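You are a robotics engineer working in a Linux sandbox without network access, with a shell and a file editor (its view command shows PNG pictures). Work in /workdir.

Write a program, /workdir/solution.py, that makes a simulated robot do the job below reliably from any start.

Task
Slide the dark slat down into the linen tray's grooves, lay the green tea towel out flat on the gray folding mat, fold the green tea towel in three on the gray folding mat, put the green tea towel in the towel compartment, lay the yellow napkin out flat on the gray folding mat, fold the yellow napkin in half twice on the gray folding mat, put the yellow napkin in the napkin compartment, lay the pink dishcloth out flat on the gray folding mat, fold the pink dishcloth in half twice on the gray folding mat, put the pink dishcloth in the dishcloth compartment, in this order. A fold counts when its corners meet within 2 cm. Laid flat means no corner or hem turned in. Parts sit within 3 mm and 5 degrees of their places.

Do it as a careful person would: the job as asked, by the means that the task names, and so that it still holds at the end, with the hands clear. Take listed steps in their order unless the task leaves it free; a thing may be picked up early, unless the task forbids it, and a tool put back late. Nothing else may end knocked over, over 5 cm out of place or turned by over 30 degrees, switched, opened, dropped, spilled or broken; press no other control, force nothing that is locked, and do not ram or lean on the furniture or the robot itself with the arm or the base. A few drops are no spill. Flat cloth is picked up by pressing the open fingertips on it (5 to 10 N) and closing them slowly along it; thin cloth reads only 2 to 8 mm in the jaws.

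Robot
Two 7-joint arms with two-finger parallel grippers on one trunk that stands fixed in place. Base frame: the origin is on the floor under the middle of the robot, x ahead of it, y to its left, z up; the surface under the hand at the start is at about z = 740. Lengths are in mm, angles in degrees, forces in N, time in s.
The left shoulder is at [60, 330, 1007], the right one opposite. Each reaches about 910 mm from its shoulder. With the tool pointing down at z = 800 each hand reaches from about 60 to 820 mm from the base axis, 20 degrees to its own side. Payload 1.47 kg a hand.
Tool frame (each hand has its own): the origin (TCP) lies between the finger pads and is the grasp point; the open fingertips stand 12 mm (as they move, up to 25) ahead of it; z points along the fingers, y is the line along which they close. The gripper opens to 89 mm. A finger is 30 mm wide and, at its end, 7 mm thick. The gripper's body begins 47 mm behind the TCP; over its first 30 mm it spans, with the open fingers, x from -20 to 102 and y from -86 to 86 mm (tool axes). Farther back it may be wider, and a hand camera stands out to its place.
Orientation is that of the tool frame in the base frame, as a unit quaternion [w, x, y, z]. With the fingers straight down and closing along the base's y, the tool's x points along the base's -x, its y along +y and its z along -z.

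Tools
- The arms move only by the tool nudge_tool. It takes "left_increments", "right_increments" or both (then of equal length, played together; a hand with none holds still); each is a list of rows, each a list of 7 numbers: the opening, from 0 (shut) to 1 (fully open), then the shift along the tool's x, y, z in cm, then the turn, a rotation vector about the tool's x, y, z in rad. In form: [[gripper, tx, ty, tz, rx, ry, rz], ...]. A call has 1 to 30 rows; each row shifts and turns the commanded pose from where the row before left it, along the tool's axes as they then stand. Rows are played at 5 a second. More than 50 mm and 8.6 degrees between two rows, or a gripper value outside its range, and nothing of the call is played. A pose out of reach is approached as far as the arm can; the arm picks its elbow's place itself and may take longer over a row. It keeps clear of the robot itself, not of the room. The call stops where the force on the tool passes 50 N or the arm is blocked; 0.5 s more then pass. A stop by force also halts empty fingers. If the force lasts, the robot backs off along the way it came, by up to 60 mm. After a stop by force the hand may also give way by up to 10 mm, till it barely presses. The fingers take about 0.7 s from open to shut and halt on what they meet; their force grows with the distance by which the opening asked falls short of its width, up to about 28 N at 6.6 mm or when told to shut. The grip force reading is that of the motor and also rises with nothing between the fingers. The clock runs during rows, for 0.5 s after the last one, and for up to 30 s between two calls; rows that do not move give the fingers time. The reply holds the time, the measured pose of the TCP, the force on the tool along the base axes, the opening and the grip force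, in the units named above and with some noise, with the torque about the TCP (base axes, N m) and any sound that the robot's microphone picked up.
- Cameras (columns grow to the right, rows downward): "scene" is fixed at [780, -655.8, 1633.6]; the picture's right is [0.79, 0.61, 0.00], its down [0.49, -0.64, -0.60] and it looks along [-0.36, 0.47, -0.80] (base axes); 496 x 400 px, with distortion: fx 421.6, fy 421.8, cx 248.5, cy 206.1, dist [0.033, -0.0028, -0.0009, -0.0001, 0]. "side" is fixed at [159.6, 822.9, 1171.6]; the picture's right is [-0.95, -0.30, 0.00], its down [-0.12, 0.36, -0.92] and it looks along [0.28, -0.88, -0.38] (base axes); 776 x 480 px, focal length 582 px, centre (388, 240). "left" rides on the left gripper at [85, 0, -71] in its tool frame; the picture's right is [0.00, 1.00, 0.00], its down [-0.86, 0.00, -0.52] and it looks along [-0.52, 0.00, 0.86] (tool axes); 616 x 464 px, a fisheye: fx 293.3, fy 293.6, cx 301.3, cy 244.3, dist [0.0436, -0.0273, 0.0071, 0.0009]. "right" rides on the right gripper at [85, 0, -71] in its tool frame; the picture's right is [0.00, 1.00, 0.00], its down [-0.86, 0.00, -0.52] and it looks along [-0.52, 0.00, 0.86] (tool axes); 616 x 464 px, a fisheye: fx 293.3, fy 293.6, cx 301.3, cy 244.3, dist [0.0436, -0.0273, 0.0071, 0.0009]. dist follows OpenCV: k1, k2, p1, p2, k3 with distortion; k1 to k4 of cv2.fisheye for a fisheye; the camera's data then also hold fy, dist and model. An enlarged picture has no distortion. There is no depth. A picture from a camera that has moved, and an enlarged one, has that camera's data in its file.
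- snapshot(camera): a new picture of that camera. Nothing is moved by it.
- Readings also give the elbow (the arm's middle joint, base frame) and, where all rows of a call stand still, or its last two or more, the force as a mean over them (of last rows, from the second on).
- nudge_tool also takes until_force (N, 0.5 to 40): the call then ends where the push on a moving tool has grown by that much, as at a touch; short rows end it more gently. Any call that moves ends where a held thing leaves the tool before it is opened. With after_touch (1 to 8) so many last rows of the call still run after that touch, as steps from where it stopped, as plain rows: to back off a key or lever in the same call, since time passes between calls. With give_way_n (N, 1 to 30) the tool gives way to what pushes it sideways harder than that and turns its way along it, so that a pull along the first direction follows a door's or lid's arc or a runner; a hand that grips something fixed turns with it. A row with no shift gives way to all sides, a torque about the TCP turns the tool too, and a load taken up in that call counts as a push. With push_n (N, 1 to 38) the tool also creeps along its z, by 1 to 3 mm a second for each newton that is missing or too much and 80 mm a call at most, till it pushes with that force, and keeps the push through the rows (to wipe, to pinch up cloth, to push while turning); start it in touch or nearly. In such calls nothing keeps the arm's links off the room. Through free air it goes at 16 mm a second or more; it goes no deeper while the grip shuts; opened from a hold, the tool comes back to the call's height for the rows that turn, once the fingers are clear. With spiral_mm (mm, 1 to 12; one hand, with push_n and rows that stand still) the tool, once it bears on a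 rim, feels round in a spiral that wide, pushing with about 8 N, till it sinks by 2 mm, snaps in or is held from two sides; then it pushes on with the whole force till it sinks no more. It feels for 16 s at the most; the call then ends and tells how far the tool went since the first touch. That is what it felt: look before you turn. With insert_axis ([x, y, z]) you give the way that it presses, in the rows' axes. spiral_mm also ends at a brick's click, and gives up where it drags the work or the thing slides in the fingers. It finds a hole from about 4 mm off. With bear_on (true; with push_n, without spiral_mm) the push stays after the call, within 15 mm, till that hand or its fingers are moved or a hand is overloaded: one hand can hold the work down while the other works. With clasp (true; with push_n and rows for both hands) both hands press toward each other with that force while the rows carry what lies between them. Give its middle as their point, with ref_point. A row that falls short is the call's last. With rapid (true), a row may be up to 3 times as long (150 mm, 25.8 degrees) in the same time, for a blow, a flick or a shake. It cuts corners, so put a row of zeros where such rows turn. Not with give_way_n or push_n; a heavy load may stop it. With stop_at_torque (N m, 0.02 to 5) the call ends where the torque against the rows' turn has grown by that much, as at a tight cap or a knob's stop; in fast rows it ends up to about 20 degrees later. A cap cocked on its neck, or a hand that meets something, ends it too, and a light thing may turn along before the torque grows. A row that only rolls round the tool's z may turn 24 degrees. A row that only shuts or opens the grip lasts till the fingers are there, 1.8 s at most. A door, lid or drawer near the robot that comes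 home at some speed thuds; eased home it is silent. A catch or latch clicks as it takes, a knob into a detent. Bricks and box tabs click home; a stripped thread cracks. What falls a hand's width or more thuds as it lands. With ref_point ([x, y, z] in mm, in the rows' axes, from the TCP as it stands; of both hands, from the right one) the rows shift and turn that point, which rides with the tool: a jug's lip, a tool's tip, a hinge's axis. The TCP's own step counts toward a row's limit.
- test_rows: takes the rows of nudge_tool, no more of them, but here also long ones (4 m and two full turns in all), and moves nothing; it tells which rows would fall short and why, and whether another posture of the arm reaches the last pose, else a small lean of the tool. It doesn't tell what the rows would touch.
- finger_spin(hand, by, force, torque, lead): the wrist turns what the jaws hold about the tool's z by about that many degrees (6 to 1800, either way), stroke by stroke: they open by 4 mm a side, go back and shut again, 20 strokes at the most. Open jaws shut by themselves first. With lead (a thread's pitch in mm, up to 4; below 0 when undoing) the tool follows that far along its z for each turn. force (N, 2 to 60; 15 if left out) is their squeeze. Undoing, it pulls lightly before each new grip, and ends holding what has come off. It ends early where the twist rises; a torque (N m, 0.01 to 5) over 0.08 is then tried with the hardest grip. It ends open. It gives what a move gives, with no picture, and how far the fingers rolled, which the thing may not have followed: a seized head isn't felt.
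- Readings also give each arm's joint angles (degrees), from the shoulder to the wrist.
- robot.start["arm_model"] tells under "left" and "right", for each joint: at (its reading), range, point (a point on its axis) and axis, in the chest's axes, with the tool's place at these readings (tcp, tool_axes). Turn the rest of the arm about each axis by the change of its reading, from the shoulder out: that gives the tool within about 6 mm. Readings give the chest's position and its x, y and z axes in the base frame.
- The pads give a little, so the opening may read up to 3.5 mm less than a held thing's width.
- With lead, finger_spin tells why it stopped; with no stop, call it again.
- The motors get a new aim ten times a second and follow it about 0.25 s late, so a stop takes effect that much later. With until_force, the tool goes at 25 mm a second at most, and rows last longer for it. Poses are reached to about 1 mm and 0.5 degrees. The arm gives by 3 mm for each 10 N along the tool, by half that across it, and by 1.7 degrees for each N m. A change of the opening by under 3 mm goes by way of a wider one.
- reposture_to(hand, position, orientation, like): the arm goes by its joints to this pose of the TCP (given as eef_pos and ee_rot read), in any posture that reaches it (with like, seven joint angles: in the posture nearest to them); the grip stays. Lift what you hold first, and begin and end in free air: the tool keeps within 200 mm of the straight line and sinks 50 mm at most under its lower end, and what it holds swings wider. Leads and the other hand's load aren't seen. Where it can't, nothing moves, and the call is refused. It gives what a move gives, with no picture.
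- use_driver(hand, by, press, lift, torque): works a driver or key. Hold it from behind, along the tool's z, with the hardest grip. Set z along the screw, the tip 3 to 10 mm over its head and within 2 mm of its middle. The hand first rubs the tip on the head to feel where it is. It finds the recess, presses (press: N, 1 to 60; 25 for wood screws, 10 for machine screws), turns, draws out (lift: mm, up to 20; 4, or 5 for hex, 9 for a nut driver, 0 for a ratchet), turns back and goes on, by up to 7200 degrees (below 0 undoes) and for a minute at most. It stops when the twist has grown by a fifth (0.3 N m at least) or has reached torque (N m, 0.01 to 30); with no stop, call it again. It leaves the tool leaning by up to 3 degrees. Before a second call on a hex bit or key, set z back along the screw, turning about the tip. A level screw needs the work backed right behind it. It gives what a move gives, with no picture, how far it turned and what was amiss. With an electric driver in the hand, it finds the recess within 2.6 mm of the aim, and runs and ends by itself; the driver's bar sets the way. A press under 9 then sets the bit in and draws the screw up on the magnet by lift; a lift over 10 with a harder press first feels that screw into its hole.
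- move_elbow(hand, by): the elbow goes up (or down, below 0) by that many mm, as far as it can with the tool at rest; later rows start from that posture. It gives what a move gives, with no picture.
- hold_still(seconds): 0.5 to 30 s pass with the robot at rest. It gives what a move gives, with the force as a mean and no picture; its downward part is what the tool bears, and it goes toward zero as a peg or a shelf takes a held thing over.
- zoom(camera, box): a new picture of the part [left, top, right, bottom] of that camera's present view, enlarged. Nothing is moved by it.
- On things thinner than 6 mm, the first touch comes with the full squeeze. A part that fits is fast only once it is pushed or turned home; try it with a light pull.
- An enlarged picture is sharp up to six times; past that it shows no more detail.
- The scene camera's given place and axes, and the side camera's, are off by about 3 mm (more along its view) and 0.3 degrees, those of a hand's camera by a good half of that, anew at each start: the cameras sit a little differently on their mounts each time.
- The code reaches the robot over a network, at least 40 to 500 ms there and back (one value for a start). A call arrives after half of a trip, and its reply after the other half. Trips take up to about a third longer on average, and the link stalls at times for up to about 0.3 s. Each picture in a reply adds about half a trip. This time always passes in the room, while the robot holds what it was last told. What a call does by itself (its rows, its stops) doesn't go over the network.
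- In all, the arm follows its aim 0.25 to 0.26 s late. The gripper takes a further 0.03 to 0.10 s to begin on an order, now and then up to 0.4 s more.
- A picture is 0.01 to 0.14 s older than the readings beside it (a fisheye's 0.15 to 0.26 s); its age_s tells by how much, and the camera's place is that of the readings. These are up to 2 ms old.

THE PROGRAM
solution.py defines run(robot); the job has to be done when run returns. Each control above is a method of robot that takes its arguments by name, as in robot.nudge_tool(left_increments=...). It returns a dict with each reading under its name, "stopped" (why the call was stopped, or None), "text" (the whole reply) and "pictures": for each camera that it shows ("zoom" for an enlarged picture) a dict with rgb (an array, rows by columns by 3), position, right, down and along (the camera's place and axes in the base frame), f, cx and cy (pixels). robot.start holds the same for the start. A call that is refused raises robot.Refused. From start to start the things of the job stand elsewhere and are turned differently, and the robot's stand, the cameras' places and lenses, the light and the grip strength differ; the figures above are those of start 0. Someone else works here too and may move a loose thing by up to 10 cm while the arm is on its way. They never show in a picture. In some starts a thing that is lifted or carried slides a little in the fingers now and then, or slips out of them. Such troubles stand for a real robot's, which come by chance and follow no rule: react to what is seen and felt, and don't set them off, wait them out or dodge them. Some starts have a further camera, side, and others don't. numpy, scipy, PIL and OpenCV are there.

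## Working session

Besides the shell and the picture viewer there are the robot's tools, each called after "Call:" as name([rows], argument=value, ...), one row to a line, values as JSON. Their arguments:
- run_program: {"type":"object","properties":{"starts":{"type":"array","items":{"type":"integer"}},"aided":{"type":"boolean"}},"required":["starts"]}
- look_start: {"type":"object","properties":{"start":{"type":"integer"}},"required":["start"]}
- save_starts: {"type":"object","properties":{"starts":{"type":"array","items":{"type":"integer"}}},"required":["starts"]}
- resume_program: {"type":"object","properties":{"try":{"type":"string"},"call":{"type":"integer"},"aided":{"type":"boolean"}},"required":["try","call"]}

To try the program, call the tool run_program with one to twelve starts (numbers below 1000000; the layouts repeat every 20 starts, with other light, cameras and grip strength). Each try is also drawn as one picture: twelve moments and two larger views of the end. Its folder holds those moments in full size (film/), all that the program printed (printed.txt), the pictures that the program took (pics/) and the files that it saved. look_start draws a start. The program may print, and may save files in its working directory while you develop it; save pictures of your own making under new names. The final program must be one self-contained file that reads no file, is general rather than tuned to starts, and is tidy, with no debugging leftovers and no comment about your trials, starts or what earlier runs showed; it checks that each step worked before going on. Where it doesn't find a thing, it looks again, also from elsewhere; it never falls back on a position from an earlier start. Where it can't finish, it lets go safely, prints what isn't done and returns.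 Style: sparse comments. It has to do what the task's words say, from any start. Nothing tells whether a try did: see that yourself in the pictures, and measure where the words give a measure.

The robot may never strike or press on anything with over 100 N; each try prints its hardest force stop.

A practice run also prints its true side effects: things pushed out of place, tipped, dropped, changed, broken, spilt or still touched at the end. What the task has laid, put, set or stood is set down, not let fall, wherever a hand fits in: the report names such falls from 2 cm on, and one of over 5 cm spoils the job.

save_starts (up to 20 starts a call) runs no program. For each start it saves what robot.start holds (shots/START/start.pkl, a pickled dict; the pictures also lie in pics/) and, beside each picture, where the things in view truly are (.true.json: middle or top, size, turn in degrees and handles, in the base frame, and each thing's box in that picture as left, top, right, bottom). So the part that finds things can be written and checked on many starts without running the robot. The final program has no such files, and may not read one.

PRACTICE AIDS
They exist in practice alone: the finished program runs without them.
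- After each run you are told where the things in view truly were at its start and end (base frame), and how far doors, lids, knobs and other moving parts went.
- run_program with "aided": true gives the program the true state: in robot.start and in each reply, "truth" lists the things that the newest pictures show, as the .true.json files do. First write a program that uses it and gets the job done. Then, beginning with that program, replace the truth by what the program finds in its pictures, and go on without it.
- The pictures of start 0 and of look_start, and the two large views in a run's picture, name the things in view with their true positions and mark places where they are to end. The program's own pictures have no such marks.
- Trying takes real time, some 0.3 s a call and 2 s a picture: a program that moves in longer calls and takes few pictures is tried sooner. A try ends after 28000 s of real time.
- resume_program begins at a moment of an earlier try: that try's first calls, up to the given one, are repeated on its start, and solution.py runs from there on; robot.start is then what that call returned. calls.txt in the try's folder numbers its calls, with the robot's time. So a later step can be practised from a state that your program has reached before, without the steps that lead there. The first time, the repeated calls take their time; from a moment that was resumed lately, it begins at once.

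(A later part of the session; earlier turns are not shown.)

```bash
cd /workdir; cat dev/p3_hold.py dev/p4_bench.py dev/p6_fingers.py
```

```text
# Balls that enclose a hand: tool x, tool y, height above the fingertips, radius.
BULK = np.array([[0, 0, 85, 45], [0, 25, 105, 40], [0, -25, 105, 40], [0, 0, 150, 45],
                 [85, 0, 95, 22], [0, 0, 200, 52], [0, 0, 265, 55]], float)


def clearance(poses):
    left, right = (tcp + (BULK[:, :3] * [1, 1, -1] + [0, 0, TIP]) @ axes.T
                   for tcp, axes in (p.frame() for p in poses.values()))
    return (np.linalg.norm(left[:, None] - right, axis=2) - BULK[:, 3:] - BULK[:, 3]).min()


def sag(pose):
    """How much lower than their middle the leaning fingertips reach."""
    ridge = heading(pose.yaw)
    return np.abs(np.sin(np.radians([pose.lean @ ridge, pose.lean @ perp(ridge)]))) @ [15.0, pose.w / 2]


def track(*stages):
    return {h: [stage[h] for stage in stages] for h in stages[0]}


def crossed(places):
    """Whether the nearer hand is so far on the other's side that the arms would meet."""
    return len(places) == 2 and any(
        SIDE[h] * p[1] < -190 and p[0] < places[OTHER[h]][0] + 40 and SIDE[h] * (p[1] - places[OTHER[h]][1]) < 130
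        for h, p in places.items())


class Hold:
    """One or two pinches on a line of a cloth; `way` is the bearing from the cloth's body toward that line.

    The fingers close across the line, or else along the given bearings, which run roughly along it."""

    def __init__(self, spots, way, along=None):
        self.spots, self.hands, self.offset = spots, list(spots), 90 if along else 0
        self.centre = np.mean(list(spots.values()), axis=0)
        self.gap, self.line, self.base = 0.0, way + 90, {}
        if len(spots) == 2:
            self.gap = dist(*spots.values())
            self.line = 90 + wrap(bearing(spots["left"] - spots["right"]) - 90)
        self.flip = math.copysign(90, wrap(way - self.line))
        self.way = self.line + self.flip
        self.twist = {h: float(np.clip(wrap(along[h] - self.line, 180), -45, 45)) if along else 0.0 for h in spots}

    @classmethod
    def pairs(cls, spots, way, along=None):
        """Both ways to share two spots between the hands."""
        return [cls({h: spots[i] for h, i in zip(HANDS, order)}, way,
                    along and {h: along[i] for h, i in zip(HANDS, order)}) for order in ((0, 1), (1, 0))]

    def line_for(self, way):
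        near = 90 if self.gap else self.line
        return near + wrap(way - self.flip - near)

    def places(self, centre, line, gap=None):
        half = heading(line) * (self.gap if gap is None else gap) / 2
        return {h: centre + SIDE[h] * half for h in self.hands}

    def suit(self, goals, level=True):
        """Turns the hands so that the wrists can follow to the goals (centre, way); gives the strain of that."""
        stages = [(self.spots, self.line)]
        stages += [(self.places(centre, self.line_for(way)), self.line_for(way)) for centre, way in goals]
        if self.gap and any(abs(line - 90) > 110 or crossed(places) for places, line in stages):
            return math.inf
        turns = [[(max(abs(wrist_turn(h, places[h], line + base)) for places, line in stages), base)
                  for base in range(self.offset - 720, 721, 180)] for h in self.hands]
        best = math.inf, None
        for choice in itertools.product(*(sorted(t)[:2] for t in turns)):
            self.base = {h: base for h, (_, base) in zip(self.hands, choice)}
            turn, poses = max(choice)[0], self.grips(44, level=level)
            if poses and turn < 160:
                strain = max(turn - 100, 0) ** 2 / 20 + turn / 20
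                strain += sum(np.linalg.norm(p.lean) / 2 + 4 * max(230 - stretch_of(h, p), 0) for h, p in poses.items())
                best = min(best, (strain, self.base), key=lambda option: option[0])
        self.base = best[1]
        reach = max(dist(xy, SHOULDER[h][:2]) for places, _ in stages for h, xy in places.items())
        return best[0] + 0.3 * max(reach - 700, 0) + 0.1 * abs(stages[-1][1] - self.line)

    def steer(self, start, end, way):
        """For one hand: of the turn toward that way, keeps as much as the wrist can make from start to end."""
        hand = self.hands[0]
        first, last = (wrist_turn(hand, xy, self.line_for(way) + self.base[hand]) for xy in (start, end))
        turn, room = (first + last) / 2, 145 - abs(last - first) / 2
        self.base[hand] += float(np.clip(wrap(turn), -room, room)) - turn

    def inward(self, hand, pose):
        """The direction along the held line from this hand toward the other."""
        return -SIDE[hand] * heading(pose.yaw - self.base[hand])

    def apart(self, poses, level):
        """Leans the hands away from each other till they are clear; None if that is not enough."""
        for tilt in range(0, 27, 2):
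            out = {}
            for h, p in poses.items():
                out[h] = reaching(h, p.but(lean=p.lean + self.inward(h, p) * tilt), heading(p.yaw) if level else None)
            if not self.gap or clearance(out) > 14:
                return out
        return None

    def grips(self, opening, lean=0.0, level=True):
        for share in (1.0, 0.6, 0.3, 0.0):
            poses = {h: Pose(*xy, MAT_Z, self.line + share * self.twist[h] + self.base[h],
                             *(-lean * heading(self.way)), opening) for h, xy in self.spots.items()}
            if share and any(abs(wrist_turn(h, p.xy, p.yaw)) > 140 for h, p in poses.items()):
                continue
            poses = self.apart(poses, level)
            if poses:
                return poses
        return None

    def poses(self, centre, z, way, gap=None, lean=(0.0, 0.0), level=False):
        line = self.line_for(way)
        places = self.places(centre, line, gap)
        poses = self.apart({h: Pose(*xy, z, line + self.base[h], *lean) for h, xy in places.items()}, level)
        if not poses:
            raise Setback("the hands would meet")
        return poses


def easiest(holds, goals, level=True):
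    """The hold that strains the arms least on the way to the goals."""
    strains = [hold.suit(goals, level) for hold in holds]
    if min(strains) == math.inf:
        raise Setback("the hands cannot reach round the cloth")
    return holds[int(np.argmin(strains))]


def rectangle(points, foot, size):
    """A level block over a patch of points, with its long side along its y and its x away from the robot."""
    centre, sides, angle = cv2.minAreaRect(points.astype(np.float32))
    return Box.level(centre, foot, wrap(angle + 90 * (sides[0] > sides[1]), 180), size)


class Bench:
    """What the hand cameras have shown of the mat, the tray and the loose things."""
    GROOVE, DIVIDER = 169.0, -15.0  # along the tray from its middle, toward the end with the slat

    def __init__(self, rig):
        self.rig, self.white = rig, {}
        self.mat = self.tray = None
        self.slat_end, self.napkin_inner = 1, True
        self.plans = []

    def view(self, hand):
        picture = self.rig.snapshot(hand)
        if hand not in self.white:
            self.white[hand] = white_of(picture)
        return picture, clear_part(picture, self.rig.aim[hand].w), self.white[hand]

    @staticmethod
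    def above(hand, xy, z=1040.0):
        """The pose that puts the hand's camera over a place."""
        return reaching(hand, Pose(xy[0] - 70, xy[1], z, SIDE[hand] * 180, 12, 0, FULL_OPEN))

    def parked(self, hand, out=0.0):
        return Pose(400, SIDE[hand] * (330 + out) - 40, 980, SIDE[hand] * 180, w=self.rig.aim[hand].w)

    def overview(self, attempt=0):
        """Looks at the whole bench with both hands, from other places at each attempt."""
        x, y = ((590, 190), (520, 300), (640, 150))[attempt % 3]
        self.rig.travel({h: self.above(h, (x, SIDE[h] * y - 70)) for h in HANDS}, rest=1)
        views = [self.view(h) for h in HANDS]
        for h in HANDS:
            self.rig.tidy_arm(h)
        self.plans = [Plan(view, (550, -50), (620, 1200), 762, 2.0) for view in views]
        return views

    def survey(self):
        for attempt in range(3):
            views = self.overview(attempt)
            self.tray, self.mat = self.locate("tray", TRAY_SIZE), self.locate("mat", MAT_SIZE)
            if self.tray and self.mat:
                break
        else:
            raise Setback("the tray or the mat is not in sight")
        nearest = lambda at: min(views, key=lambda view: dist(view[0]["position"], at))
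        ends = {end: self.tray.at(y=end * self.GROOVE) for end in (1, -1)}
        self.slat_end = max(ends, key=lambda end: self.ribs(nearest(ends[end]), self.tray, end)[1])
        inner, outer = (self.lettering(nearest(box.centre), box) for box in self.compartments()[1:])
        self.napkin_inner = inner > outer
        log("SURVEY", self.tray.xy.round(1), round(self.tray.yaw, 1), self.mat.xy.round(1), round(self.mat.yaw, 1), self.slat_end, round(inner, 1), round(outer, 1))  # DEV

    def locate(self, name, size):
        patches = [patch for plan in self.plans for patch in plan.patches(name, 0.15 * size[0] * size[1])[:1]]
        for points in [np.vstack(patches), *patches] if patches else ():
            box, match = rectangle(points, TABLE_Z, size).fitted(self.plans, name, (8, 8, 0, 0, 0, 2), 3)
            if match > 0.8:
                return box
        return None

    def recheck_tray(self, view):
        """Follows the tray if the view shows that it was moved."""
        plan = Plan(view, self.tray.centre, (420, 940), 762, 2.0)
        tray, match = self.tray.fitted([plan], "tray", (8, 8, 0, 0, 0, 1))
        log("TRAY", (tray.xy - self.tray.xy).round(1), round(tray.yaw, 1), round(match, 2))  # DEV
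        if match > 0.85 and np.abs(tray.corners() - self.tray.corners()).max() > 9:
            self.tray = tray

    def ribs(self, view, tray, end):
        """How far along the tray the groove in its far wall is, by the bright tops of its ribs, and how clearly."""
        wall = TRAY_SIZE[0] / 2 - WALL
        plan = Plan(view, tray.at(wall, end * self.GROOVE), (80, 80), RIM_Z, 0.5)
        along = end * self.GROOVE + np.arange(-28, 28.1, 0.25)
        offset = np.abs(np.arange(-15, 15.1, 0.25))
        tops, sides = np.abs(offset - 8.3) < 1.9, (offset < 4.2) | (offset > 12.4)
        best = 0.0, end * self.GROOVE
        for inset in np.arange(0.5, 6, 0.5):
            strip = [[tray.at(wall - inset - k, y)[:2] for y in along] for k in (-1.5, 0, 1.5)]
            profile = np.log(plan.sample(plan.light, strip).mean(0) + 4)
            answer = np.convolve(profile, tops / tops.sum() - sides / sides.sum(), "valid")
            best = max(best, (answer.max(), along[60 + answer.argmax()]))
        return best[::-1]

    @staticmethod
    def lettering(view, box):
        """The height of the label in a compartment; the shorter word has the taller letters."""
        plan = Plan(view, box.centre, (240, 240), TRAY_FLOOR)
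        cells = [[box.at(x, y)[:2] for y in range(-55, 56)] for x in range(-55, 56)]
        strokes = np.abs(np.diff(np.log(plan.sample(plan.light, cells) + 4), axis=1)).mean(1)
        strokes = np.maximum(strokes - np.median(strokes), 0)
        return strokes[strokes > 0.25 * strokes.max()].sum() / (strokes.max() + 1e-9)

    def compartments(self):
        """The long compartment, then the small ones from the inner to the outer."""
        end = TRAY_SIZE[1] / 2 - WALL / 2
        walls = self.slat_end * np.array([-end, self.DIVIDER, self.GROOVE, end])
        return [Box.level(self.tray.at(y=(a + b) / 2)[:2], TRAY_FLOOR, self.tray.yaw,
                          (TRAY_SIZE[0] - 2 * WALL, abs(b - a) - WALL, RIM_Z - TRAY_FLOOR))
                for a, b in zip(walls, walls[1:])]

    def compartment(self, name):
        return self.compartments()[0 if name == "green" else 1 if (name == "yellow") == self.napkin_inner else 2]

    def floor(self, xy):
        if self.tray.covers(xy, -WALL):
            return TRAY_FLOOR
        return MAT_Z if self.mat.covers(xy, 10) else TABLE_Z

    def in_wall(self, pose):
        """Whether the fingers at this pose would stand in a wall of the tray."""
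        tcp, axes = pose.frame()
        points = tcp + np.array([(x, side * (pose.w / 2 + 8 + 0.45 * back), TIP - back) for x in (-15, 0, 15)
                                 for side in np.linspace(-1, 1, 13) for back in (0, 18, 36)]) @ axes.T
        inside = np.any([box.covers(points[:, :2], -3) for box in self.compartments()], axis=0)
        return bool((self.tray.covers(points[:, :2], 3) & ~inside & (points[:, 2] < RIM_Z + 2)).any())

    def overlap(self, pose):
        """How far the lowered fingers of a hand that is outside the tray reach over its near wall."""
        x, y = self.tray.local(pose.xy)
        if abs(y) > TRAY_SIZE[1] / 2 + 25 or self.tray.covers(pose.xy, -WALL):
            return -1.0
        ridge = np.abs(heading(pose.yaw - self.tray.yaw))
        behind = -40 * np.tan(np.radians(pose.lean)) @ heading(self.tray.yaw)
        return x + max(behind, 0) + ridge @ [15, pose.w / 2 + 25] + TRAY_SIZE[0] / 2 + 5

    def off_tray(self, poses):
        return {h: p.but(xy=p.xy - heading(self.tray.yaw) * max(self.overlap(p), 0)) for h, p in poses.items()}


class Fingers:
    """Ways to take hold of cloth on the bench and to let go of it."""

    def __init__(self, bench):
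        self.bench, self.rig = bench, bench.rig

    def lowered(self, pose, cloth):
        return pose.but(z=self.bench.floor(pose.xy) + tip_lead(pose.w) + sag(pose) + cloth)

    def press(self, low, force, hover=True):
        """Sets the fingertips down; gives the poses at which they press with that force."""
        rig = self.rig
        if hover:
            for h in set(HANDS) - set(low):
                if dist(rig.aim[h][:3], self.bench.parked(h)[:3]) > 130:
                    rig.travel({h: self.bench.parked(h)})
            rig.travel({h: p.but(up=90) for h, p in low.items()})
        rig.go({h: [p.but(up=12), p.but(up=-0.5)] for h, p in low.items()}, step=[45, 6], rest=2)
        for _ in range(4):
            light = [h for h in low if rig.force(h)[2] < 2]
            if not light:
                break
            rig.go({h: rig.aim[h].but(up=-2 * (h in light)) for h in low}, rest=2)
        log("PRESS", [(h, round(rig.force(h)[2], 1)) for h in low])  # DEV
        return {h: rig.aim[h].but(up=0.3 * (rig.force(h)[2] - force)) for h in low}

    def pinch(self, grips, layers=1, pushes=None, force=9):
        """Gathers the cloth into a ridge; with `pushes`, one finger stays put and the other shoves the cloth to it."""
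        rig = self.rig
        steps = max(4, math.ceil(max(p.w for p in grips.values()) / 10))
        low = {h: self.lowered(p, (layers + 1) / 2) for h, p in self.bench.off_tray(grips).items()}

        def closing(h, p, k):
            shut, last = min(k / steps, 1), k > steps
            shift = pushes[h] * (p.w / 2 * shut + 1.2 * last) if pushes else heading(p.yaw) * 1.5 * (k % 2)
            return p.but(xy=p.xy + shift, w=p.w * (1 - (k - 1) / steps),
                         up=tip_lead(p.w * (1 - shut)) - tip_lead(p.w) + 0.8 * last)

        for attempt in range(2):
            down = self.press(low, force, hover=not attempt)
            rig.go({h: [closing(h, p, k) for k in range(1, steps + 2)] for h, p in down.items()}, rest=1)
            log("PINCH", [(h, rig.width(h)) for h in low])  # DEV
            low = {h: p.but(w=p.w + 10, xy=p.xy + (pushes[h] * 12 if pushes else 0))
                   for h, p in low.items() if rig.width(h) < 0.7}
            if not low:
                return
            low = self.bench.off_tray(low)
            rig.go({h: [rig.aim[h].but(up=12), p.but(up=12)] for h, p in low.items()}, rest=1)
        raise Setback("the fingers closed on nothing")

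    def check(self, hands):
        if min(self.rig.width(h) for h in hands) < 0.6:
            raise Setback("the cloth slipped out")

    def smooth_open(self, strokes, opening, layers=1):
        """Presses the ridge down and opens, so that one finger stays put and the other strokes the cloth out."""
        rig = self.rig
        down = {h: self.lowered(rig.aim[h], layers - 1) for h in strokes}
        rig.go(down, step=5, rest=2)
        paths, steps = {}, max(5, math.ceil(opening / 10))
        for h, p in down.items():
            spare = layers - 1 + 0.3 * (rig.force(h)[2] - 6)
            path = [self.lowered(p.but(xy=p.xy + strokes[h] * w / 2, w=w), spare)
                    for w in np.linspace(0, opening, steps + 1)]
            end = path[-1].but(xy=path[-1].xy + strokes[h] * 1.5)
            paths[h] = [q.but(w=before.w) for before, q in zip(path, path[1:])] + [end, end.but(up=15), end.but(up=80)]
        rig.go(paths)

    def tip_over(self, hands, way, layers):
        """Opens just above the cloth and moves on, so that the ridge falls that way and becomes the crease."""
        strokes = (2, 0, 12), (8, 0, 24), (20, 0, 24), (36, 2, 24), (39, 20, 24), (36, 80, 24)
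        down = {h: self.lowered(self.rig.aim[h], 3 + 1.5 * layers) for h in hands}
        self.rig.go({h: [p.but(xy=p.xy + heading(way) * on, up=up, w=w) for on, up, w in strokes]
                     for h, p in down.items()})

    def rub(self, hand, grip, shifts):
        """Draws the cloth along under the pressing fingertips."""
        down = self.press(self.bench.off_tray({hand: self.lowered(grip, 2.0)}), 7)[hand]
        path = [self.bench.off_tray({hand: down.but(xy=down.xy + shift)})[hand] for shift in shifts]
        self.rig.go({hand: [down, *path, path[-1].but(up=12), path[-1].but(up=80)]}, step=[9] * (len(path) + 2) + [45])
```

```bash
cd /workdir; cat dev/p7_cloth.py dev/p8_run.py
```

```text
class Cloth:
    """One cloth's way from its heap over the mat into its compartment."""
    RIDGE = 44.0  # cloth gathered for a crease
    PLEAT, HEM = 36.0, 15.0  # cloth gathered along a hem, and how far from the hem

    def __init__(self, bench, name):
        self.bench, self.rig, self.mat, self.name = bench, bench.rig, bench.mat, name
        self.fingers = Fingers(bench)
        self.length, self.width = CLOTHS[name]
        self.oblong = self.length > self.width
        self.place = None  # where to look for it
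        self.let_go = None  # where the two hands last let go of it
        self.areas = []  # what it covered before each lay with two hands since it was last trailed
        self.rubs = 0

    def put_away(self):
        """Works till the cloth lies folded in its compartment; every step is checked and redone if need be."""
        steps = [self.fold_in_three, self.stow] if self.oblong else [self.halve, self.quarter, self.stow]
        done = None
        for _ in range(60):
            try:
                shape = self.look()
                done = next((n for n in ((0,) if done is None else (done + 1, done, 0))
                             if (self.is_stowed(shape) if n == len(steps) else self.is_folded(shape, n))), None)
                log("STATE", self.name, done, round(self.rig.last["time_s"]))  # DEV
                if done == len(steps):
                    self.save("STOWED")  # DEV
                    return True
                if self.rig.last["time_s"] > DEV_LIMIT: break  # DEV
                if done is not None: self.close_up(shape)  # DEV
                if getattr(self, "ear_next", None) is not None: self.ear(self.ear_next); self.ear_next = None  # DEV
                if done and self.trials(shape, done): continue  # DEV
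                (self.flatten if done is None else steps[done])(shape)
            except Setback as e:
                log("SETBACK", e); print(round(self.rig.last["time_s"]), self.name, str(e)[:70])  # DEV
                self.put_down()
        return False

    def look(self):
        bench, rig = self.bench, self.rig
        for attempt in range(4):
            if self.place is None:
                bench.overview(attempt)
                masks = [(plan.cloth_mask(self.name), plan) for plan in bench.plans]
                mask, plan = max(masks, key=lambda m: m[0].sum())
                if not mask.any():
                    continue
                self.place = plan.place(ndimage.center_of_mass(mask))
            hand = "left" if self.place[1] > 60 else "right"
            rig.travel({hand: bench.above(hand, self.place), OTHER[hand]: bench.parked(OTHER[hand])}, rest=1)
            view = bench.view(hand)
            for h in HANDS:
                rig.tidy_arm(h)
            plan = Plan(view, self.place + [30, 0], (460, 680), MAT_Z + 2)
            mask = plan.cloth_mask(self.name)
            self.shot = plan, hand, view[0]  # DEV
            if not mask.any():
                self.place = None
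                continue
            shape = Shape(plan, mask)
            log("LOOK", self.name, "area", shape.area, shape.whole, shape.quad.lengths.round(), "misfit %.1f" % shape.quad.misfit, shape.quad.centre.round(), "yaw %.0f" % wrap(bearing(shape.quad.sides[0]), 90))  # DEV
            if shape.whole and dist(shape.centre, self.place) < 190 or attempt > 1:
                bench.recheck_tray(view)
                return shape
            self.place = shape.centre
        raise Setback("the cloth is not in sight")

    def excess(self, shape, length, width):
        """By how much the outline's four sides are longer than they should be."""
        sides = shape.quad.lengths
        return np.roll(sides, int(sides[0] + sides[2] < sides[1] + sides[3])) - sorted((length, width))[::-1] * 2

    def is_full(self, shape):
        excess = self.excess(shape, self.length, self.width)
        scale = np.clip(max(excess[::2].mean(), excess[1::2].mean()), -3, 3)
        return excess.min() > scale - 9 and excess.max() < 15 and shape.area > 0.92 * self.length * self.width

    def is_flat(self, shape):
        return self.is_full(shape) and shape.quad.misfit < (7.5 if self.rubs < 3 else 13)

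    def off_mat(self, shape):
        return (np.abs(self.mat.local(shape.quad.corners)) - np.array(MAT_SIZE[:2]) / 2).max(0)

    def folded_size(self, folds):
        if self.oblong:
            return self.length / 3, self.width
        return self.length / 2, self.width / folds

    def is_folded(self, shape, folds):
        """Layers that miss each other make the outline larger than a true fold's."""
        if not folds:
            return self.is_flat(shape) and self.off_mat(shape).max() < 10
        excess = self.excess(shape, *self.folded_size(folds))
        return shape.quad.misfit < 12 and excess.min() > -14 and excess.max() < (14 if self.oblong else 10)

    def is_stowed(self, shape):
        excess = self.excess(shape, *self.folded_size(2))
        return shape.quad.misfit < 14 and excess.min() > -19 and excess.max() < 17 \
            and self.bench.compartment(self.name).covers(shape.line, 4).all()

    def put_down(self):
        """Lays on the mat whatever still hangs from a hand, and frees the hands."""
        rig = self.rig
        self.let_go = None
        holding = [h for h in HANDS if rig.aim[h].w < 1 and rig.width(h) > 0.6 and rig.aim[h].z > RIM_Z + 15]
        try:
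            if holding:
                return self.trail_from(max(holding, key=lambda h: rig.aim[h].x))
        except Setback:
            for h in holding:
                rig.move({h: rig.aim[h].but(xy=self.mat.xy, z=MAT_Z + 60)} if rig.width(h) > 0.6 else {h: rig.aim[h]})
        rig.move({h: [p.but(w=40, up=3), p.but(w=40, z=max(p.z, 900))] for h, p in rig.aim.items()})

    # Laying flat

    def flatten(self, shape):
        self.place = self.mat.xy
        gaps = np.linalg.norm(shape.quad.corners[:, None] - shape.line, axis=2).min(1)
        if self.is_full(shape) and 7 < gaps.max() < 22 and self.rubs < 3:
            self.rubs += 1
            return self.turn_out(shape, shape.quad.corners[np.argmax(gaps)], gaps.max())
        stuck = len(self.areas) > 1 and shape.area < min(1.05 * max(self.areas[-2:]), 0.8 * self.length * self.width) \
            and self.areas[-1] < 1.05 * self.areas[-2]
        pair = self.best_pair(shape) if self.mat.covers(shape.centre, 20) and not stuck else None
        self.let_go, self.rubs, self.areas = None, 0, self.areas + [shape.area] if pair else []
        self.lay_by_pair(*pair) if pair else self.drag(shape)

    def turn_out(self, shape, corner, gap):
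        """Rubs a corner in and out again, which unrolls a tip that lies under it or on it."""
        inward = heading(self.mat.yaw + 45 + 90 * math.floor((bearing(shape.centre - corner) - self.mat.yaw) / 90))
        spot = corner + inward * (gap + 7)
        hold = easiest([Hold({hand: spot}, bearing(-inward)) for hand in HANDS], [], False)
        self.save("rub %.0f" % gap, [spot]); self.ear(corner)  # DEV
        (hand, grip), = hold.grips(4, level=False).items()
        self.fingers.rub(hand, grip, [inward * (2 * gap + 10), -inward * 3])
        self.ear_next = corner  # DEV

    def finger_room(self, shape, pose):
        """How far the open fingers stay from everything but this cloth."""
        ridge = heading(pose.yaw)
        prints = np.array([pose.xy + ridge * a + perp(ridge) * b * (pose.w / 2 + 8)
                           for a in (-15, 0, 15) for b in (-1, 0, 1)])
        if self.bench.tray.covers(pose.xy):
            return 10.0 if any(box.covers(prints, -7).all() for box in self.bench.compartments()) else -50.0
        return min(shape.plan.sample(shape.room, prints).min(), 5 - self.bench.overlap(pose))

    def drag(self, shape):
        """Picks the cloth up by its best corner and trails it onto the mat."""
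        spots = [(0.25 + t.squareness, t.at + t.inward * 26, -t.inward) for t in shape.tips]
        for i in range(0, len(shape.line), 40):
            out = -perp(unit(shape.line[(i + 12) % len(shape.line)] - shape.line[i - 12]))
            spots.append((0.0, shape.line[i] - out * 28, out))
        options = []
        for (worth, spot, out), hand in itertools.product(spots, HANDS):
            hold = Hold({hand: spot}, bearing(out))
            strain = hold.suit([])
            if strain < math.inf and self.mat.local(spot)[0] > -155:
                crowded = max(8 - self.finger_room(shape, hold.grips(36)[hand]), 0)
                options.append((worth - strain / 100 - crowded / 8 + SIDE[hand] * (spot[1] - self.mat.xy[1]) / 2000, hold))
        if not options:
            raise Setback("the cloth is out of reach")
        hold = max(options, key=lambda option: option[0])[1]
        self.save("drag", hold.spots.values())  # DEV
        self.fingers.pinch(hold.grips(36))
        self.rig.go(hold.poses(hold.centre, MAT_Z + 0.6 * math.hypot(self.length, self.width), hold.way))
        self.trail(hold)

    def trail_from(self, hand):
        """Lets go with the other hand and trails the cloth with this one."""
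        rig, other = self.rig, OTHER[hand]
        rig.go({other: rig.aim[other].but(w=40, up=3)}, rest=2)
        rig.travel({other: self.bench.parked(other, 190).but(up=70)})
        hold = Hold({hand: rig.aim[hand].xy}, self.mat.yaw - 90 * SIDE[hand])
        hold.base[hand] = rig.aim[hand].yaw - hold.line
        self.trail(hold)

    def trail(self, hold):
        hand = hold.hands[0]
        way, hang = self.mat.yaw - 90 * SIDE[hand], math.hypot(self.length, self.width) - 30
        end = self.mat.xy + heading(way) * min(hang / 2 - 15, 205)
        start = end - heading(way) * (hang + (10 if self.oblong else 50))
        hold.steer(start, end, way)
        self.place = self.mat.xy
        self.rig.travel({OTHER[hand]: self.bench.parked(OTHER[hand], 150)})
        self.lay(hold, self.entry(hold, start, way, hang), end, way)
        self.fingers.smooth_open({hand: heading(way)}, 44)

    def spot_at(self, tip, toward):
        """Where and along which bearing to pinch a tip whose hem should run that way."""
        k = int(np.argmax(np.dot(tip.edges, toward)))
        edge = tip.edges[k]
        if tip.squareness > 0.3 and edge @ toward > 0.85:
            return tip.at + edge * (self.PLEAT / 2 + 8) + perp(edge) * (1 - 2 * k) * self.HEM, bearing(edge)
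        return tip.at + unit(tip.inward + 0.5 * toward) * 32, bearing(toward)

    def pair_options(self, shape):
        """Pairs of pinches: worth, spots, bearings to close along and, if they seem to span a hem, its outer side."""
        diagonal = math.hypot(self.length, self.width)
        for a, b in itertools.permutations(shape.tips, 2):
            chord, span = unit(b.at - a.at), dist(a.at, b.at)
            spots, along = zip(self.spot_at(a, chord), self.spot_at(b, -chord))
            again = self.let_go is not None and all(np.linalg.norm(self.let_go - s, axis=1).min() < 55 for s in spots)
            k, short = int(np.argmax(np.dot(a.edges, chord))), 1 - span / self.length
            skew = wrap(bearing(a.edges[k]) - bearing(chord))
            fit = math.exp(-(short / (0.2 if short > 0 else 0.09)) ** 2 - (skew / 24) ** 2)
            mate = b.squareness * (np.dot(b.edges, -chord).max() > 0.85)
            yield (a.squareness * fit * (1.4 + 0.8 * mate) * (0.25 if again else 1), spots, along,
                   bearing(perp(chord) * (2 * k - 1)))
            if span > 0.68 * diagonal and not again:
                # Off the diagonal, so that a square's other two corners do not come to lie on each other.
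                k = int(np.argmax(a.runs))
                aside = 0 if self.oblong or a.squareness < 0.3 else min(a.runs[k] - 10, 75)
                if aside > 35:
                    spots = a.at + a.edges[k] * aside + perp(a.edges[k]) * (1 - 2 * k) * 20, spots[1]
                yield 0.2 + 0.35 * span / diagonal + 0.1 * a.squareness + aside / 1000, spots, along, None

    def best_pair(self, shape):
        best, choice = 0.25, None
        for worth, spots, along, out in sorted(self.pair_options(shape), key=lambda option: -option[0])[:8]:
            if worth < best or self.mat.local(spots)[:, 0].min() < -150 or dist(*spots) < 145:
                continue
            for hold in Hold.pairs(spots, out or 0.0, along):
                hold = hold if out is not None else Hold(hold.spots, hold.line - 90, dict(zip(HANDS, [hold.line] * 2)))
                way = self.mat.yaw + 90 + hold.flip
                value = worth - hold.suit([(centre, way) for centre in self.course(hold, way, out is not None)]) / 200
                if value > best and min(self.finger_room(shape, p) for p in hold.grips(self.PLEAT).values()) > -12:
                    best, choice = value, (hold, way, out is not None)
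        if choice: self.save("%.1f %d %s" % (best, choice[1], "hem" if choice[2] else "diag"), choice[0].spots.values())  # DEV
        return choice

    def course(self, hold, way, hem):
        """Where the held line starts and ends when the cloth is laid across the mat."""
        half, front = MAT_SIZE[0] / 2, self.width / 2 - self.HEM if hem else 108
        y = np.clip(MAT_SIZE[1] / 2 - hold.gap / 2 - 55, 0, 60)
        if abs(wrap(way - self.mat.yaw)) < 90:
            return self.mat.at(-half - 40, y)[:2], self.mat.at(front, y)[:2]
        return self.mat.at(half + 39, y)[:2], self.mat.at(-front, y)[:2]

    def stretch(self, hold, centre, z, way, limit):
        """Moves the hands apart till the cloth between them is taut."""
        taut = self.rig.move(hold.poses(centre, z, way, gap=max(limit, hold.gap + 20)), step=6, until_force=2.5)
        hold.gap = dist(self.rig.aim["left"].xy, self.rig.aim["right"].xy) - 3
        log("STRETCH", round(hold.gap), bool(taut), self.rig.width("left"), self.rig.width("right"))  # DEV
        self.fingers.check(HANDS)

    def lay_by_pair(self, hold, way, hem):
        """Lifts the cloth by two points, stretches it and draws it across the mat."""
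        rig, grips = self.rig, hold.grips(self.PLEAT)
        self.fingers.pinch(grips, pushes={h: hold.inward(h, p) for h, p in grips.items()} if hold.gap > 192 else None)
        hold.gap = dist(rig.aim["left"].xy, rig.aim["right"].xy) - 4
        z, centre = MAT_Z + self.width, self.mat.at(-6, np.clip(self.mat.local(hold.centre)[1], 0, 60))[:2]
        rig.go(track(hold.poses(hold.centre, MAT_Z + 70, hold.way), hold.poses(centre, z, way)))
        self.fingers.check(HANDS)
        self.stretch(hold, centre, z, way, math.hypot(self.length, self.width) - 60)
        if hold.gap > self.length - 45:
            hem, way, hold.flip = False, self.mat.yaw, -90
        start, end = self.course(hold, way, hem)
        ahead, hang = heading(way), self.width - 25
        at = lambda centre, height, **how: hold.poses(centre, MAT_Z + height, way, **how)
        if ahead @ self.mat.axes[:2, 0] > 0:
            entry = at(start, hang + 25, lean=-25 * ahead), at(start, hang - 35, lean=-25 * ahead)
        else:
            entry = at(start, hang + 60), at(start + ahead * 15, hang - 10)
        self.lay(hold, entry, end, way)
        self.let_go = np.array([rig.aim[h].xy for h in HANDS])
        self.fingers.smooth_open({h: -hold.inward(h, rig.aim[h]) for h in HANDS}, self.PLEAT + 6)

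    def entry(self, hold, start, way, hang):
        """Two stages that bring the low end of hanging cloth down on the mat, trailing."""
        return (hold.poses(start, MAT_Z + hang + 22, way),
                hold.poses(start + heading(way) * min(70, hang / 2), MAT_Z + hang - min(30, hang / 6), way))

    def lay(self, hold, entry, end, way):
        """Draws hanging cloth down onto the mat, its low end first."""
        self.rig.go(entry[0], rest=1)
        self.fingers.check(hold.hands)
        last = {h: p.but(up=sag(p)) for h, p in hold.poses(end, MAT_Z + 7, way, level=True).items()}
        self.rig.go(track(entry[1], hold.poses(end - heading(way) * 35, MAT_Z + 30, way), last), step=[35, 40, 20])

    # Folding and stowing

    def crease_hold(self, shape, way, share, goals):
        """Two pinches on the line across the cloth that lies that share of it from its back."""
        c = shape.quad.facing(way)
        a, b = c[3] + (c[0] - c[3]) * share, c[2] + (c[1] - c[2]) * share
        along = unit(b - a)
        self.save("crease", [a, b])  # DEV
        return easiest(Hold.pairs([a + along * 20, b - along * 20], bearing(-perp(along))), goals)

    def fold_in_three(self, shape):
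        """Carries the line a third from the back to the front edge; the cloth falls into three layers."""
        way = self.mat.yaw + 90
        c = shape.quad.facing(way)
        front, third = (c[0] + c[1]) / 2, (dist(c[0], c[3]) + dist(c[1], c[2])) / 6
        hold = self.crease_hold(shape, way, 0.339, [(front, way)])
        ahead, rise = heading(hold.way), third - self.RIDGE / 2
        crease = hold.centre + ahead * third
        at = lambda centre, height: hold.poses(centre, MAT_Z + height, hold.way)
        self.fingers.pinch(hold.grips(self.RIDGE))
        self.rig.go(track(at(hold.centre + ahead * 25, 60), at(crease - ahead * 20, rise + 12),
                          at(crease + ahead * 10, rise + 12)), rest=1)
        self.fingers.check(HANDS)
        self.rig.go(track(at(crease + ahead * rise * 0.5, rise * 0.8), at(crease + ahead * rise * 0.85, rise * 0.4),
                          at(front - ahead * (self.RIDGE / 2 + 4), 8)), step=25)
        self.fingers.tip_over(HANDS, hold.way, 3)

    def halve(self, shape, turn=-90, layers=1, ridge=44.0):
        """Lifts the cloth by its middle line, so that the halves hang together, and lays it down again."""
        way, hang = self.mat.yaw + turn, (self.length - ridge) / 2
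        end = self.mat.xy + heading(way) * (hang - self.length / 4)
        start = end - heading(way) * (hang + 60)
        hold = self.crease_hold(shape, way, 0.5, [(start, way), (end, way)])
        self.fingers.pinch(hold.grips(ridge), layers)
        self.rig.go(hold.poses(hold.centre, MAT_Z + self.length / 2, hold.way))
        self.lay(hold, self.entry(hold, start, way, hang), end, way)
        self.fingers.tip_over(HANDS, way, 2 * layers)

    def bite(self, shape, side, hand, overlap, layers, goal, mode, force=9):
        edge, out, length = shape.edge(side)
        opening = overlap + 6 if mode == "shove" else overlap - 9
        hold = easiest([Hold({hand: edge - out * (overlap - opening / 2)}, bearing(out))], [goal])
        self.save("%s %d %d" % (mode, overlap, force), hold.spots.values())  # DEV
        self.fingers.pinch(hold.grips(opening, (2 + 0.8 * layers) * (mode == "shove") * 48 / opening), layers,
                           None if mode == "sym" else {hand: -out}, force)
        return hold, edge, out, length

    def take_edge(self, shape, side, hand, overlap, layers, goal):
        """Pinches all layers at the middle of a side and lifts them; gives the hold and how far the cloth hangs."""
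        hold, edge, out, length = self.bite(shape, side, hand, overlap, layers, goal, VAR["mode"])
        hang = length - overlap
        self.rig.go(hold.poses(hold.centre - out * hang * 0.75, MAT_Z + hang * 0.8 + 20, hold.way))
        return hold, hang

    def quarter(self, shape):
        """Hangs the strip from one end, lays its lower half down backward and brings the held end over it."""
        if VAR["two"]: self.fold_side = 0; return self.halve(shape, 0, 2, VAR["two"])  # DEV
        self.fold_side = 90  # DEV
        way, overlap = self.mat.yaw - 90, VAR["o"]
        ahead = heading(way)
        hold, hang = self.take_edge(shape, self.mat.yaw + 180, "right", overlap, 2, (self.mat.xy, way))
        at = lambda centre, height: hold.poses(centre, MAT_Z + height, way)
        free_end = self.mat.xy + ahead * (hang + overlap) / 4
        back, end = free_end - ahead * (hang - 3), free_end - ahead * overlap
        self.rig.go(at(free_end + ahead * 60, hang + 20), rest=1)
        self.fingers.check(hold.hands)
        self.rig.go(track(at(free_end - ahead * 35, hang - 35), at(back + ahead * 25, 35), at(back, 22)), step=[35, 40, 20])
        radius = dist(back, end) / 2
        self.rig.go(track(*[at((back + end) / 2 - ahead * radius * math.cos(t), 22 - 13 * t / math.pi + radius * math.sin(t))
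                            for t in np.linspace(0.4, math.pi, 8)]))
        self.fingers.smooth_open({"right": ahead}, overlap + 4, 3)

    def stow(self, shape):
        box = self.bench.compartment(self.name)
        hand = "left" if box.xy[1] > 60 else "right"
        if self.oblong:
            side, way, overlap, layers, lead = self.mat.yaw + 180, box.yaw - 90 * self.bench.slat_end, VAR["to"], 3, 40
        else:
            side, way, overlap, layers, lead = self.mat.yaw + self.fold_side, box.yaw, VAR["so"], 4, VAR["lead"]
        ahead = heading(way)
        hold, hang = self.take_edge(shape, side, hand, overlap, layers, (box.xy, way))
        at = lambda centre, height: hold.poses(centre, TRAY_FLOOR + height, way)
        end = box.xy + ahead * (hang - overlap) / 2
        start = end - ahead * (hang + lead)
        self.rig.go(track(hold.poses(self.rig.aim[hand].xy, TRAY_FLOOR + hang + 70, hold.way), at(start, hang + 70)), rest=1)
        self.fingers.check([hand])
        self.place = box.xy
        self.rig.go(track(at(start + ahead * lead * 0.45, hang + 6), at(end - ahead * 30, 45), at(end, 10)), step=25)
        self.fingers.smooth_open({hand: ahead}, overlap, layers)

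    def save(self, text, spots=()):  # DEV
        plan = self.shot[0]; im = np.clip(plan.rgb, 0, 255).astype(np.uint8)[:, :, ::-1].copy()  # DEV
        for q in spots: cv2.circle(im, tuple(int(v) for v in plan.cell(q)[::-1]), 7, (0, 0, 255), 2)  # DEV
        cv2.putText(im, "%d %s" % (len(SAVED), text), (5, 50), 0, 1.4, (255, 0, 0), 3)  # DEV
        cv2.imwrite("top%02d.jpg" % len(SAVED), im); log("SAVE", len(SAVED), text); SAVED.append(text)  # DEV
        if text == "STOWED": self.close_up(None)  # DEV

    def close_up(self, shape):  # DEV
        if shape is not None and shape.area > 0.6 * self.length * self.width: return  # DEV
        if shape is not None and not self.oblong and shape.area > 0.35 * self.length * self.width: return  # DEV
        at = self.place if shape is None else shape.centre; u, v = project(self.shot[2], [*at, 745]); r = 125 if self.oblong else 85  # DEV
        z = self.rig.robot.zoom(camera=self.shot[1], box=[int(max(u - r, 0)), int(max(v - r, 0)), int(u + r), int(v + r)])["pictures"]["zoom"]  # DEV
        cv2.imwrite("near%02d_%s.jpg" % (len(SAVED), "end" if shape is None else "fold"), z["rgb"][:, :, ::-1])  # DEV

    def ear(self, corner):  # DEV
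        u, v = project(self.shot[2], [*corner, 745]); r = 40  # DEV
        z = self.rig.robot.zoom(camera=self.shot[1], box=[int(max(u - r, 0)), int(max(v - r, 0)), int(u + r), int(v + r)])["pictures"]["zoom"]  # DEV
        cv2.imwrite("ear%02d_%d.jpg" % (len(SAVED), self.rig.last["time_s"]), z["rgb"][:, :, ::-1])  # DEV

    def trials(self, shape, done):  # DEV
        self.count = getattr(self, "count", {}); n = self.count[done] = self.count.get(done, 0) + 1  # DEV
        if n > (7 if self.oblong else 3): return False  # DEV
        rng = VAR["rng"]; mode, overlap, force = rng.choice(["shove", "top", "sym"]), int(rng.choice([46, 66])), int(rng.choice([6, 10, 15]))  # DEV
        layers = 3 if self.oblong else 2 * done; side = self.mat.yaw + (180 * (n % 2) if done == 1 else self.fold_side)  # DEV
        hand = "left" if side - self.mat.yaw == 0 and shape.centre[1] > -70 else "right"  # DEV
        if done == 1 and n % 2 == 0 and mode == "shove": mode = "top"  # DEV
        hold, edge, out, length = self.bite(shape, side, hand, overlap, layers, (shape.centre, side), mode, force)  # DEV
        w0 = self.rig.width(hand); at = self.rig.aim[hand]  # DEV
        self.rig.go({hand: [at.but(up=25), at.but(xy=edge - out * (overlap + 30), up=65)]}, rest=2)  # DEV
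        view = self.bench.view(hand); plan = Plan(view, edge - out * 20, (200, 200), MAT_Z + 1)  # DEV
        pts = [[edge - out * a + perp(out) * b for b in range(-50, 51, 5)] for a in range(4, 30, 3)]  # DEV
        left = plan.sample(plan.colour(self.name)[1], pts).mean()  # DEV
        log("TRIAL", self.name, layers, mode, overlap, force, "w", w0, self.rig.width(hand), "left %.2f" % left)  # DEV
        im = view[0]["rgb"][:, :, ::-1].copy(); cv2.putText(im, "%d %s %d %dN w%.1f %.2f" % (layers, mode, overlap, force, self.rig.width(hand), left), (5, 35), 0, 1.2, (0, 255, 255), 3)  # DEV
        for q in np.reshape(pts, (-1, 2))[::7]: cv2.circle(im, tuple(int(v) for v in project(view[0], [*q, MAT_Z])), 1, (0, 0, 255), -1)  # DEV
        cv2.imwrite("peek%02d.jpg" % len(SAVED), im)  # DEV
        self.rig.go({hand: [at.but(xy=edge - out * (overlap + 12), up=22), at.but(xy=edge - out * overlap, up=8)]}, step=25)  # DEV
        self.fingers.smooth_open({hand: out}, overlap, layers)  # DEV
        return True  # DEV


NAMES = {"green": "green tea towel", "yellow": "yellow napkin", "pink": "pink dishcloth"}
SAVED, VAR, DEV_LIMIT = [], {}, 380  # DEV


def run(robot):
    rng = np.random.default_rng(int(abs(robot.start["left_eef_pos"][0] * 10 + robot.start["pictures"]["left"]["position"][1] * 100)))  # DEV
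    VAR.update(rng=rng, o=44, so=50, to=60, lead=25, two=int(rng.choice([0, 44, 56])), mode=str(rng.choice(["shove", "top"])), cloth=str(rng.choice(list(CLOTHS)))); log("VAR", VAR)  # DEV
    VAR["drop"] = float(rng.uniform(0.1, 1)) * (rng.random() < 0.0); log(VAR["drop"])  # DEV
    rig = Rig(robot)
    bench = Bench(rig)
    jobs = [("sliding the slat into the grooves", Slat(bench).install)]
    jobs += [("folding and putting away the " + NAMES[name], lambda name=name: Cloth(bench, name).put_away())
             for name in CLOTHS]
    jobs = {"green": jobs[1:2], "yellow": jobs[2:], "pink": jobs[:1:-1]}[VAR["cloth"]]  # DEV
    try:
        bench.survey()
        while jobs and jobs[0][1]():
            print(round(rig.last["time_s"]), "done", jobs[0][0][-12:])  # DEV
            jobs.pop(0)
    except (Setback, robot.Refused) as e:
        print("Stopped:", e)
    rig.move({h: [p.but(w=max(p.w, 40), up=2), p.but(w=max(p.w, 40), z=max(p.z, 900)), bench.parked(h).but(w=FULL_OPEN)]
              for h, p in rig.aim.items()})
    jobs = jobs[:1]  # DEV
    for what, _ in jobs:
        print("Not done:", what)
```

```bash
cd /workdir; cat dev/lib.py dev/tops.py dev/crop.py dev/t.py dev/vars.py dev/build.sh dev/mont.py; ls runs | tail -30; nproc
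```

```text
import os,sys,json,glob,pickle
sys.path.insert(0,'/workdir/dev')
os.chdir('/tmp')
src=''.join(open(f).read() for f in sorted(glob.glob('/workdir/dev/p[0-9]_*.py')))
exec(compile(src,'all','exec'))
os.chdir('/workdir')
from cam import load, ortho
from mont import montage
np.set_printoptions(precision=2,suppress=True,linewidth=200)
def draw(shape,crop=None,scale=1.0):
    p=shape.plan; im=np.clip(p.rgb,0,255).astype(np.uint8)[:,:,::-1].copy()
    im=(255*(im/255)**.8).astype(np.uint8)
    im[~p.seen]//=2
    P=lambda q:tuple(int(round(v)) for v in p.cell(q)[::-1])
    for q in shape.line[::3]: im[P(q)[1]%im.shape[0],P(q)[0]%im.shape[1]]=(255,0,255)
    for t in shape.tips:
        cv2.circle(im,P(t.at),3,(0,0,255),1); cv2.putText(im,'%d'%t.angle,P(t.at-t.inward*14),0,0.4,(255,255,0),1)
    return im
def show(plan,name,boxes=()):
    l=plan.likeness(name); im=np.clip(plan.rgb,0,255).astype(np.uint8)[:,:,::-1].copy(); g=cv2.cvtColor((l*127+128).astype(np.uint8),cv2.COLOR_GRAY2BGR)
    for b in boxes:
        c=plan.cell(plan.shadow(b.corners()))[:,::-1]
        for i,j in EDGES:
            for x in (im,g): cv2.line(x,tuple((c[i]*16).astype(int).tolist()),tuple((c[j]*16).astype(int).tolist()),(0,0,255),1,cv2.LINE_AA,4)
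    return np.vstack([im,g])
def hs(ims):
    H=max(i.shape[0] for i in ims); return np.hstack([np.pad(i,((0,H-i.shape[0]),(0,4),(0,0))) for i in ims])
import sys,glob,cv2,numpy as np
# usage: tops.py run width starts...
run,w=sys.argv[1],int(sys.argv[2]); rows=[]
for s in sys.argv[3:]:
    fs=sorted(glob.glob(f'/workdir/runs/{run}_start{s}/top*.jpg'))
    ims=[cv2.imread(f) for f in fs]; ims=[cv2.resize(i[10:400],(w,int(w*390/680)),interpolation=cv2.INTER_AREA) for i in ims]
    if ims: cv2.putText(ims[0],s,(5,ims[0].shape[0]-8),0,0.7,(0,0,255),2); rows+=[np.hstack(ims[k:k+1900//w]) for k in range(0,len(ims),1900//w)]
W=max(r.shape[1] for r in rows)
cv2.imwrite('/tmp/o.png',np.vstack([np.pad(r,((0,2),(0,W-r.shape[1]),(0,0))) for r in rows]))
import sys,cv2,numpy as np
# crop.py run cols scale s:k,k,k ...
run,cols,sc=sys.argv[1],int(sys.argv[2]),float(sys.argv[3]); ims=[]
x0,x1=(220,570) if len(sys.argv)<5 or not sys.argv[4].startswith('w') else (100,620)
for a in sys.argv[4:]:
    if a=='w': continue
    s,ks=a.split(':')
    for k in ks.split(','):
        im=cv2.imread(f'/workdir/runs/{run}_start{s}/top{int(k):02d}.jpg')[25:375,x0:x1]
        im=np.clip(im*(190/np.percentile(im.max(2),85)),0,255).astype(np.uint8)
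        im=cv2.resize(im,None,fx=sc,fy=sc,interpolation=cv2.INTER_AREA); cv2.putText(im,f'{s} {k}',(5,im.shape[0]-8),0,0.6,(0,255,255),2); ims.append(im)
while len(ims)%cols: ims.append(ims[0]*0)
cv2.imwrite('/tmp/o.png',np.vstack([np.hstack(ims[i:i+cols]) for i in range(0,len(ims),cols)]))
import sys,os,glob,traceback; sys.path.insert(0,'/workdir/dev'); os.makedirs('/tmp/mk',exist_ok=True); os.chdir('/tmp/mk')
from mock import *
src=''.join(open(f).read() for f in sorted(glob.glob('/workdir/dev/p[0-9]_*.py')))
Mock.zoom=lambda s,camera,box:{'pictures':{'zoom':{'rgb':np.zeros((4,4,3),np.uint8)}}}
a,b=int(sys.argv[1]),int(sys.argv[2])
for idx in range(a,b):
    rng=np.random.default_rng(idx)
    name='GYK'[idx%3]; n={'G':'green','Y':'yellow','K':'pink'}[name]
    heap={'G':rect((374,-418),110,170,10),'Y':rect((387,293),120,170,30),'K':rect((540,346),80,170,0)}[name]
    def blob():
        k=rng.integers(3,8); t=np.sort(rng.uniform(0,6.28,k)); r=rng.uniform(70,190,k)
        return np.c_[400+rng.normal(0,25)+0.75*r*np.cos(t),-70+rng.normal(0,40)+r*np.sin(t)]
    cone=[[[390,-250],[310,0],[480,120],[500,-40]] if idx%2 else rect((400,-70),240,200,25*idx)]
    if idx>=6: cone+=[blob() for _ in range(3)]
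    c=np.array([400,-70])+(rng.normal(0,8,2) if idx>=6 else 0); y=rng.normal(0,4)
    L={'Y':260,'K':256}.get(name)
    seq=[heap]+cone+([rect(c,250,416,y),rect(c,270,416,y),rect((400,-70),270,416,2),rect((400,60),270,140),rect((652,-314),140,270)] if name=='G' else [rect(c,L,235,y),rect(c,L,L,y),rect((400,-70),L,L,3),rect((400,-70),L,130,0),rect((400,-70),130,130),rect((652,-53 if name=='Y' else 131),130,130)])
    g={}; exec(src.replace('{"green": jobs[1:2], "yellow": jobs[2:], "pink": jobs[:1:-1]}[VAR["cloth"]]','jobs[1:]'),g); m=Mock(idx%20,[[(n,p)] for p in seq]); m.t=31
    def survey(self): self.tray=g['Box'].level((652,-130),740,0,g['TRAY_SIZE']); self.mat=g['Box'].level((401,-70),740,0,g['MAT_SIZE'])
    g['Bench'].survey=survey; g['Bench'].recheck_tray=lambda s,v:None; g['Slat'].install=lambda s:True
    g['CLOTHS']={n:g['CLOTHS'][n]}; g['Cloth'].trials=(lambda s,a,b,o=g['Cloth'].trials: o(s,a,b) and setattr(m,'opened',False) is None) if idx<3 else (lambda s,a,b:False)
    oplan=g['Rig'].plan
    def plan(self,*a):
        c=oplan(self,*a)
        for h,ps in c.items():
            j=max(abs(g['wrist_turn'](h,p.xy,p.yaw)) for p in ps[1:]); st=max(g['stretch_of'](h,p) for p in ps[1:])
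            if j>160 or st>645: print('  LIMIT',idx,h,round(j),round(st),np.round(ps[-1]),[f.name for f in traceback.extract_stack()[-6:-2]])
        return c
    g['Rig'].plan=plan
    try: g['run'](m)
    except Exception: traceback.print_exc(limit=-3)
    print('==',idx,n,round(m.t),m.k,len(seq),g['SAVED'])
import pickle,glob,numpy as np
for f in sorted(glob.glob('/workdir/shots/*/start.pkl'),key=lambda f:int(f.split('/')[-2])):
    s=pickle.load(open(f,'rb')); rng=np.random.default_rng(int(abs(s["left_eef_pos"][0] * 10 + s["pictures"]["left"]["position"][1] * 100)))
    print(f.split('/')[-2],int(rng.choice([0, 44, 56])), str(rng.choice(["shove", "top"])), str(rng.choice(['green','yellow','pink'])),'side' in s['pictures'],end=' | ')
#!/bin/bash
cd /workdir; cat dev/p[0-9]_*.py > solution.py; python3 -m py_compile solution.py && wc -l solution.py
import sys,glob,cv2,numpy as np,os
def montage(fs,cols=3,w=600,out='/tmp/o.png'):
    ims=[]
    for f in fs:
        im=cv2.imread(f) if isinstance(f,str) else f
        h=int(w*0.76); s=min(w/im.shape[1],h/im.shape[0])
        im=cv2.resize(im,None,fx=s,fy=s,interpolation=cv2.INTER_AREA if s<1 else cv2.INTER_CUBIC)
        c=np.zeros((h,w,3),np.uint8); c[:im.shape[0],:im.shape[1]]=im[:h,:w]
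        if isinstance(f,str): cv2.putText(c,os.path.basename(f)[:-4],(4,14),0,0.5,(0,255,255),1)
        ims.append(c)
    while len(ims)%cols: ims.append(np.zeros_like(ims[0]))
    cv2.imwrite(out,np.vstack([np.hstack(ims[i:i+cols]) for i in range(0,len(ims),cols)]))
if __name__=='__main__':
    cols,w=int(sys.argv[1]),int(sys.argv[2])
    montage([f for f in sys.argv[3:] if not os.path.basename(f).startswith('000_')],cols,w)
014_start22
014_start23
014_start26
014_start29
014_start30
014_start31
014_start32
014_start33
016_start30
016_start34
016_start35
016_start36
016_start37
016_start38
016_start39
016_start40
016_start41
016_start42
017_start0
017_start1
017_start11
017_start12
017_start13
017_start15
017_start19
017_start3
017_start36
017_start46
017_start52
017_start7
2
```

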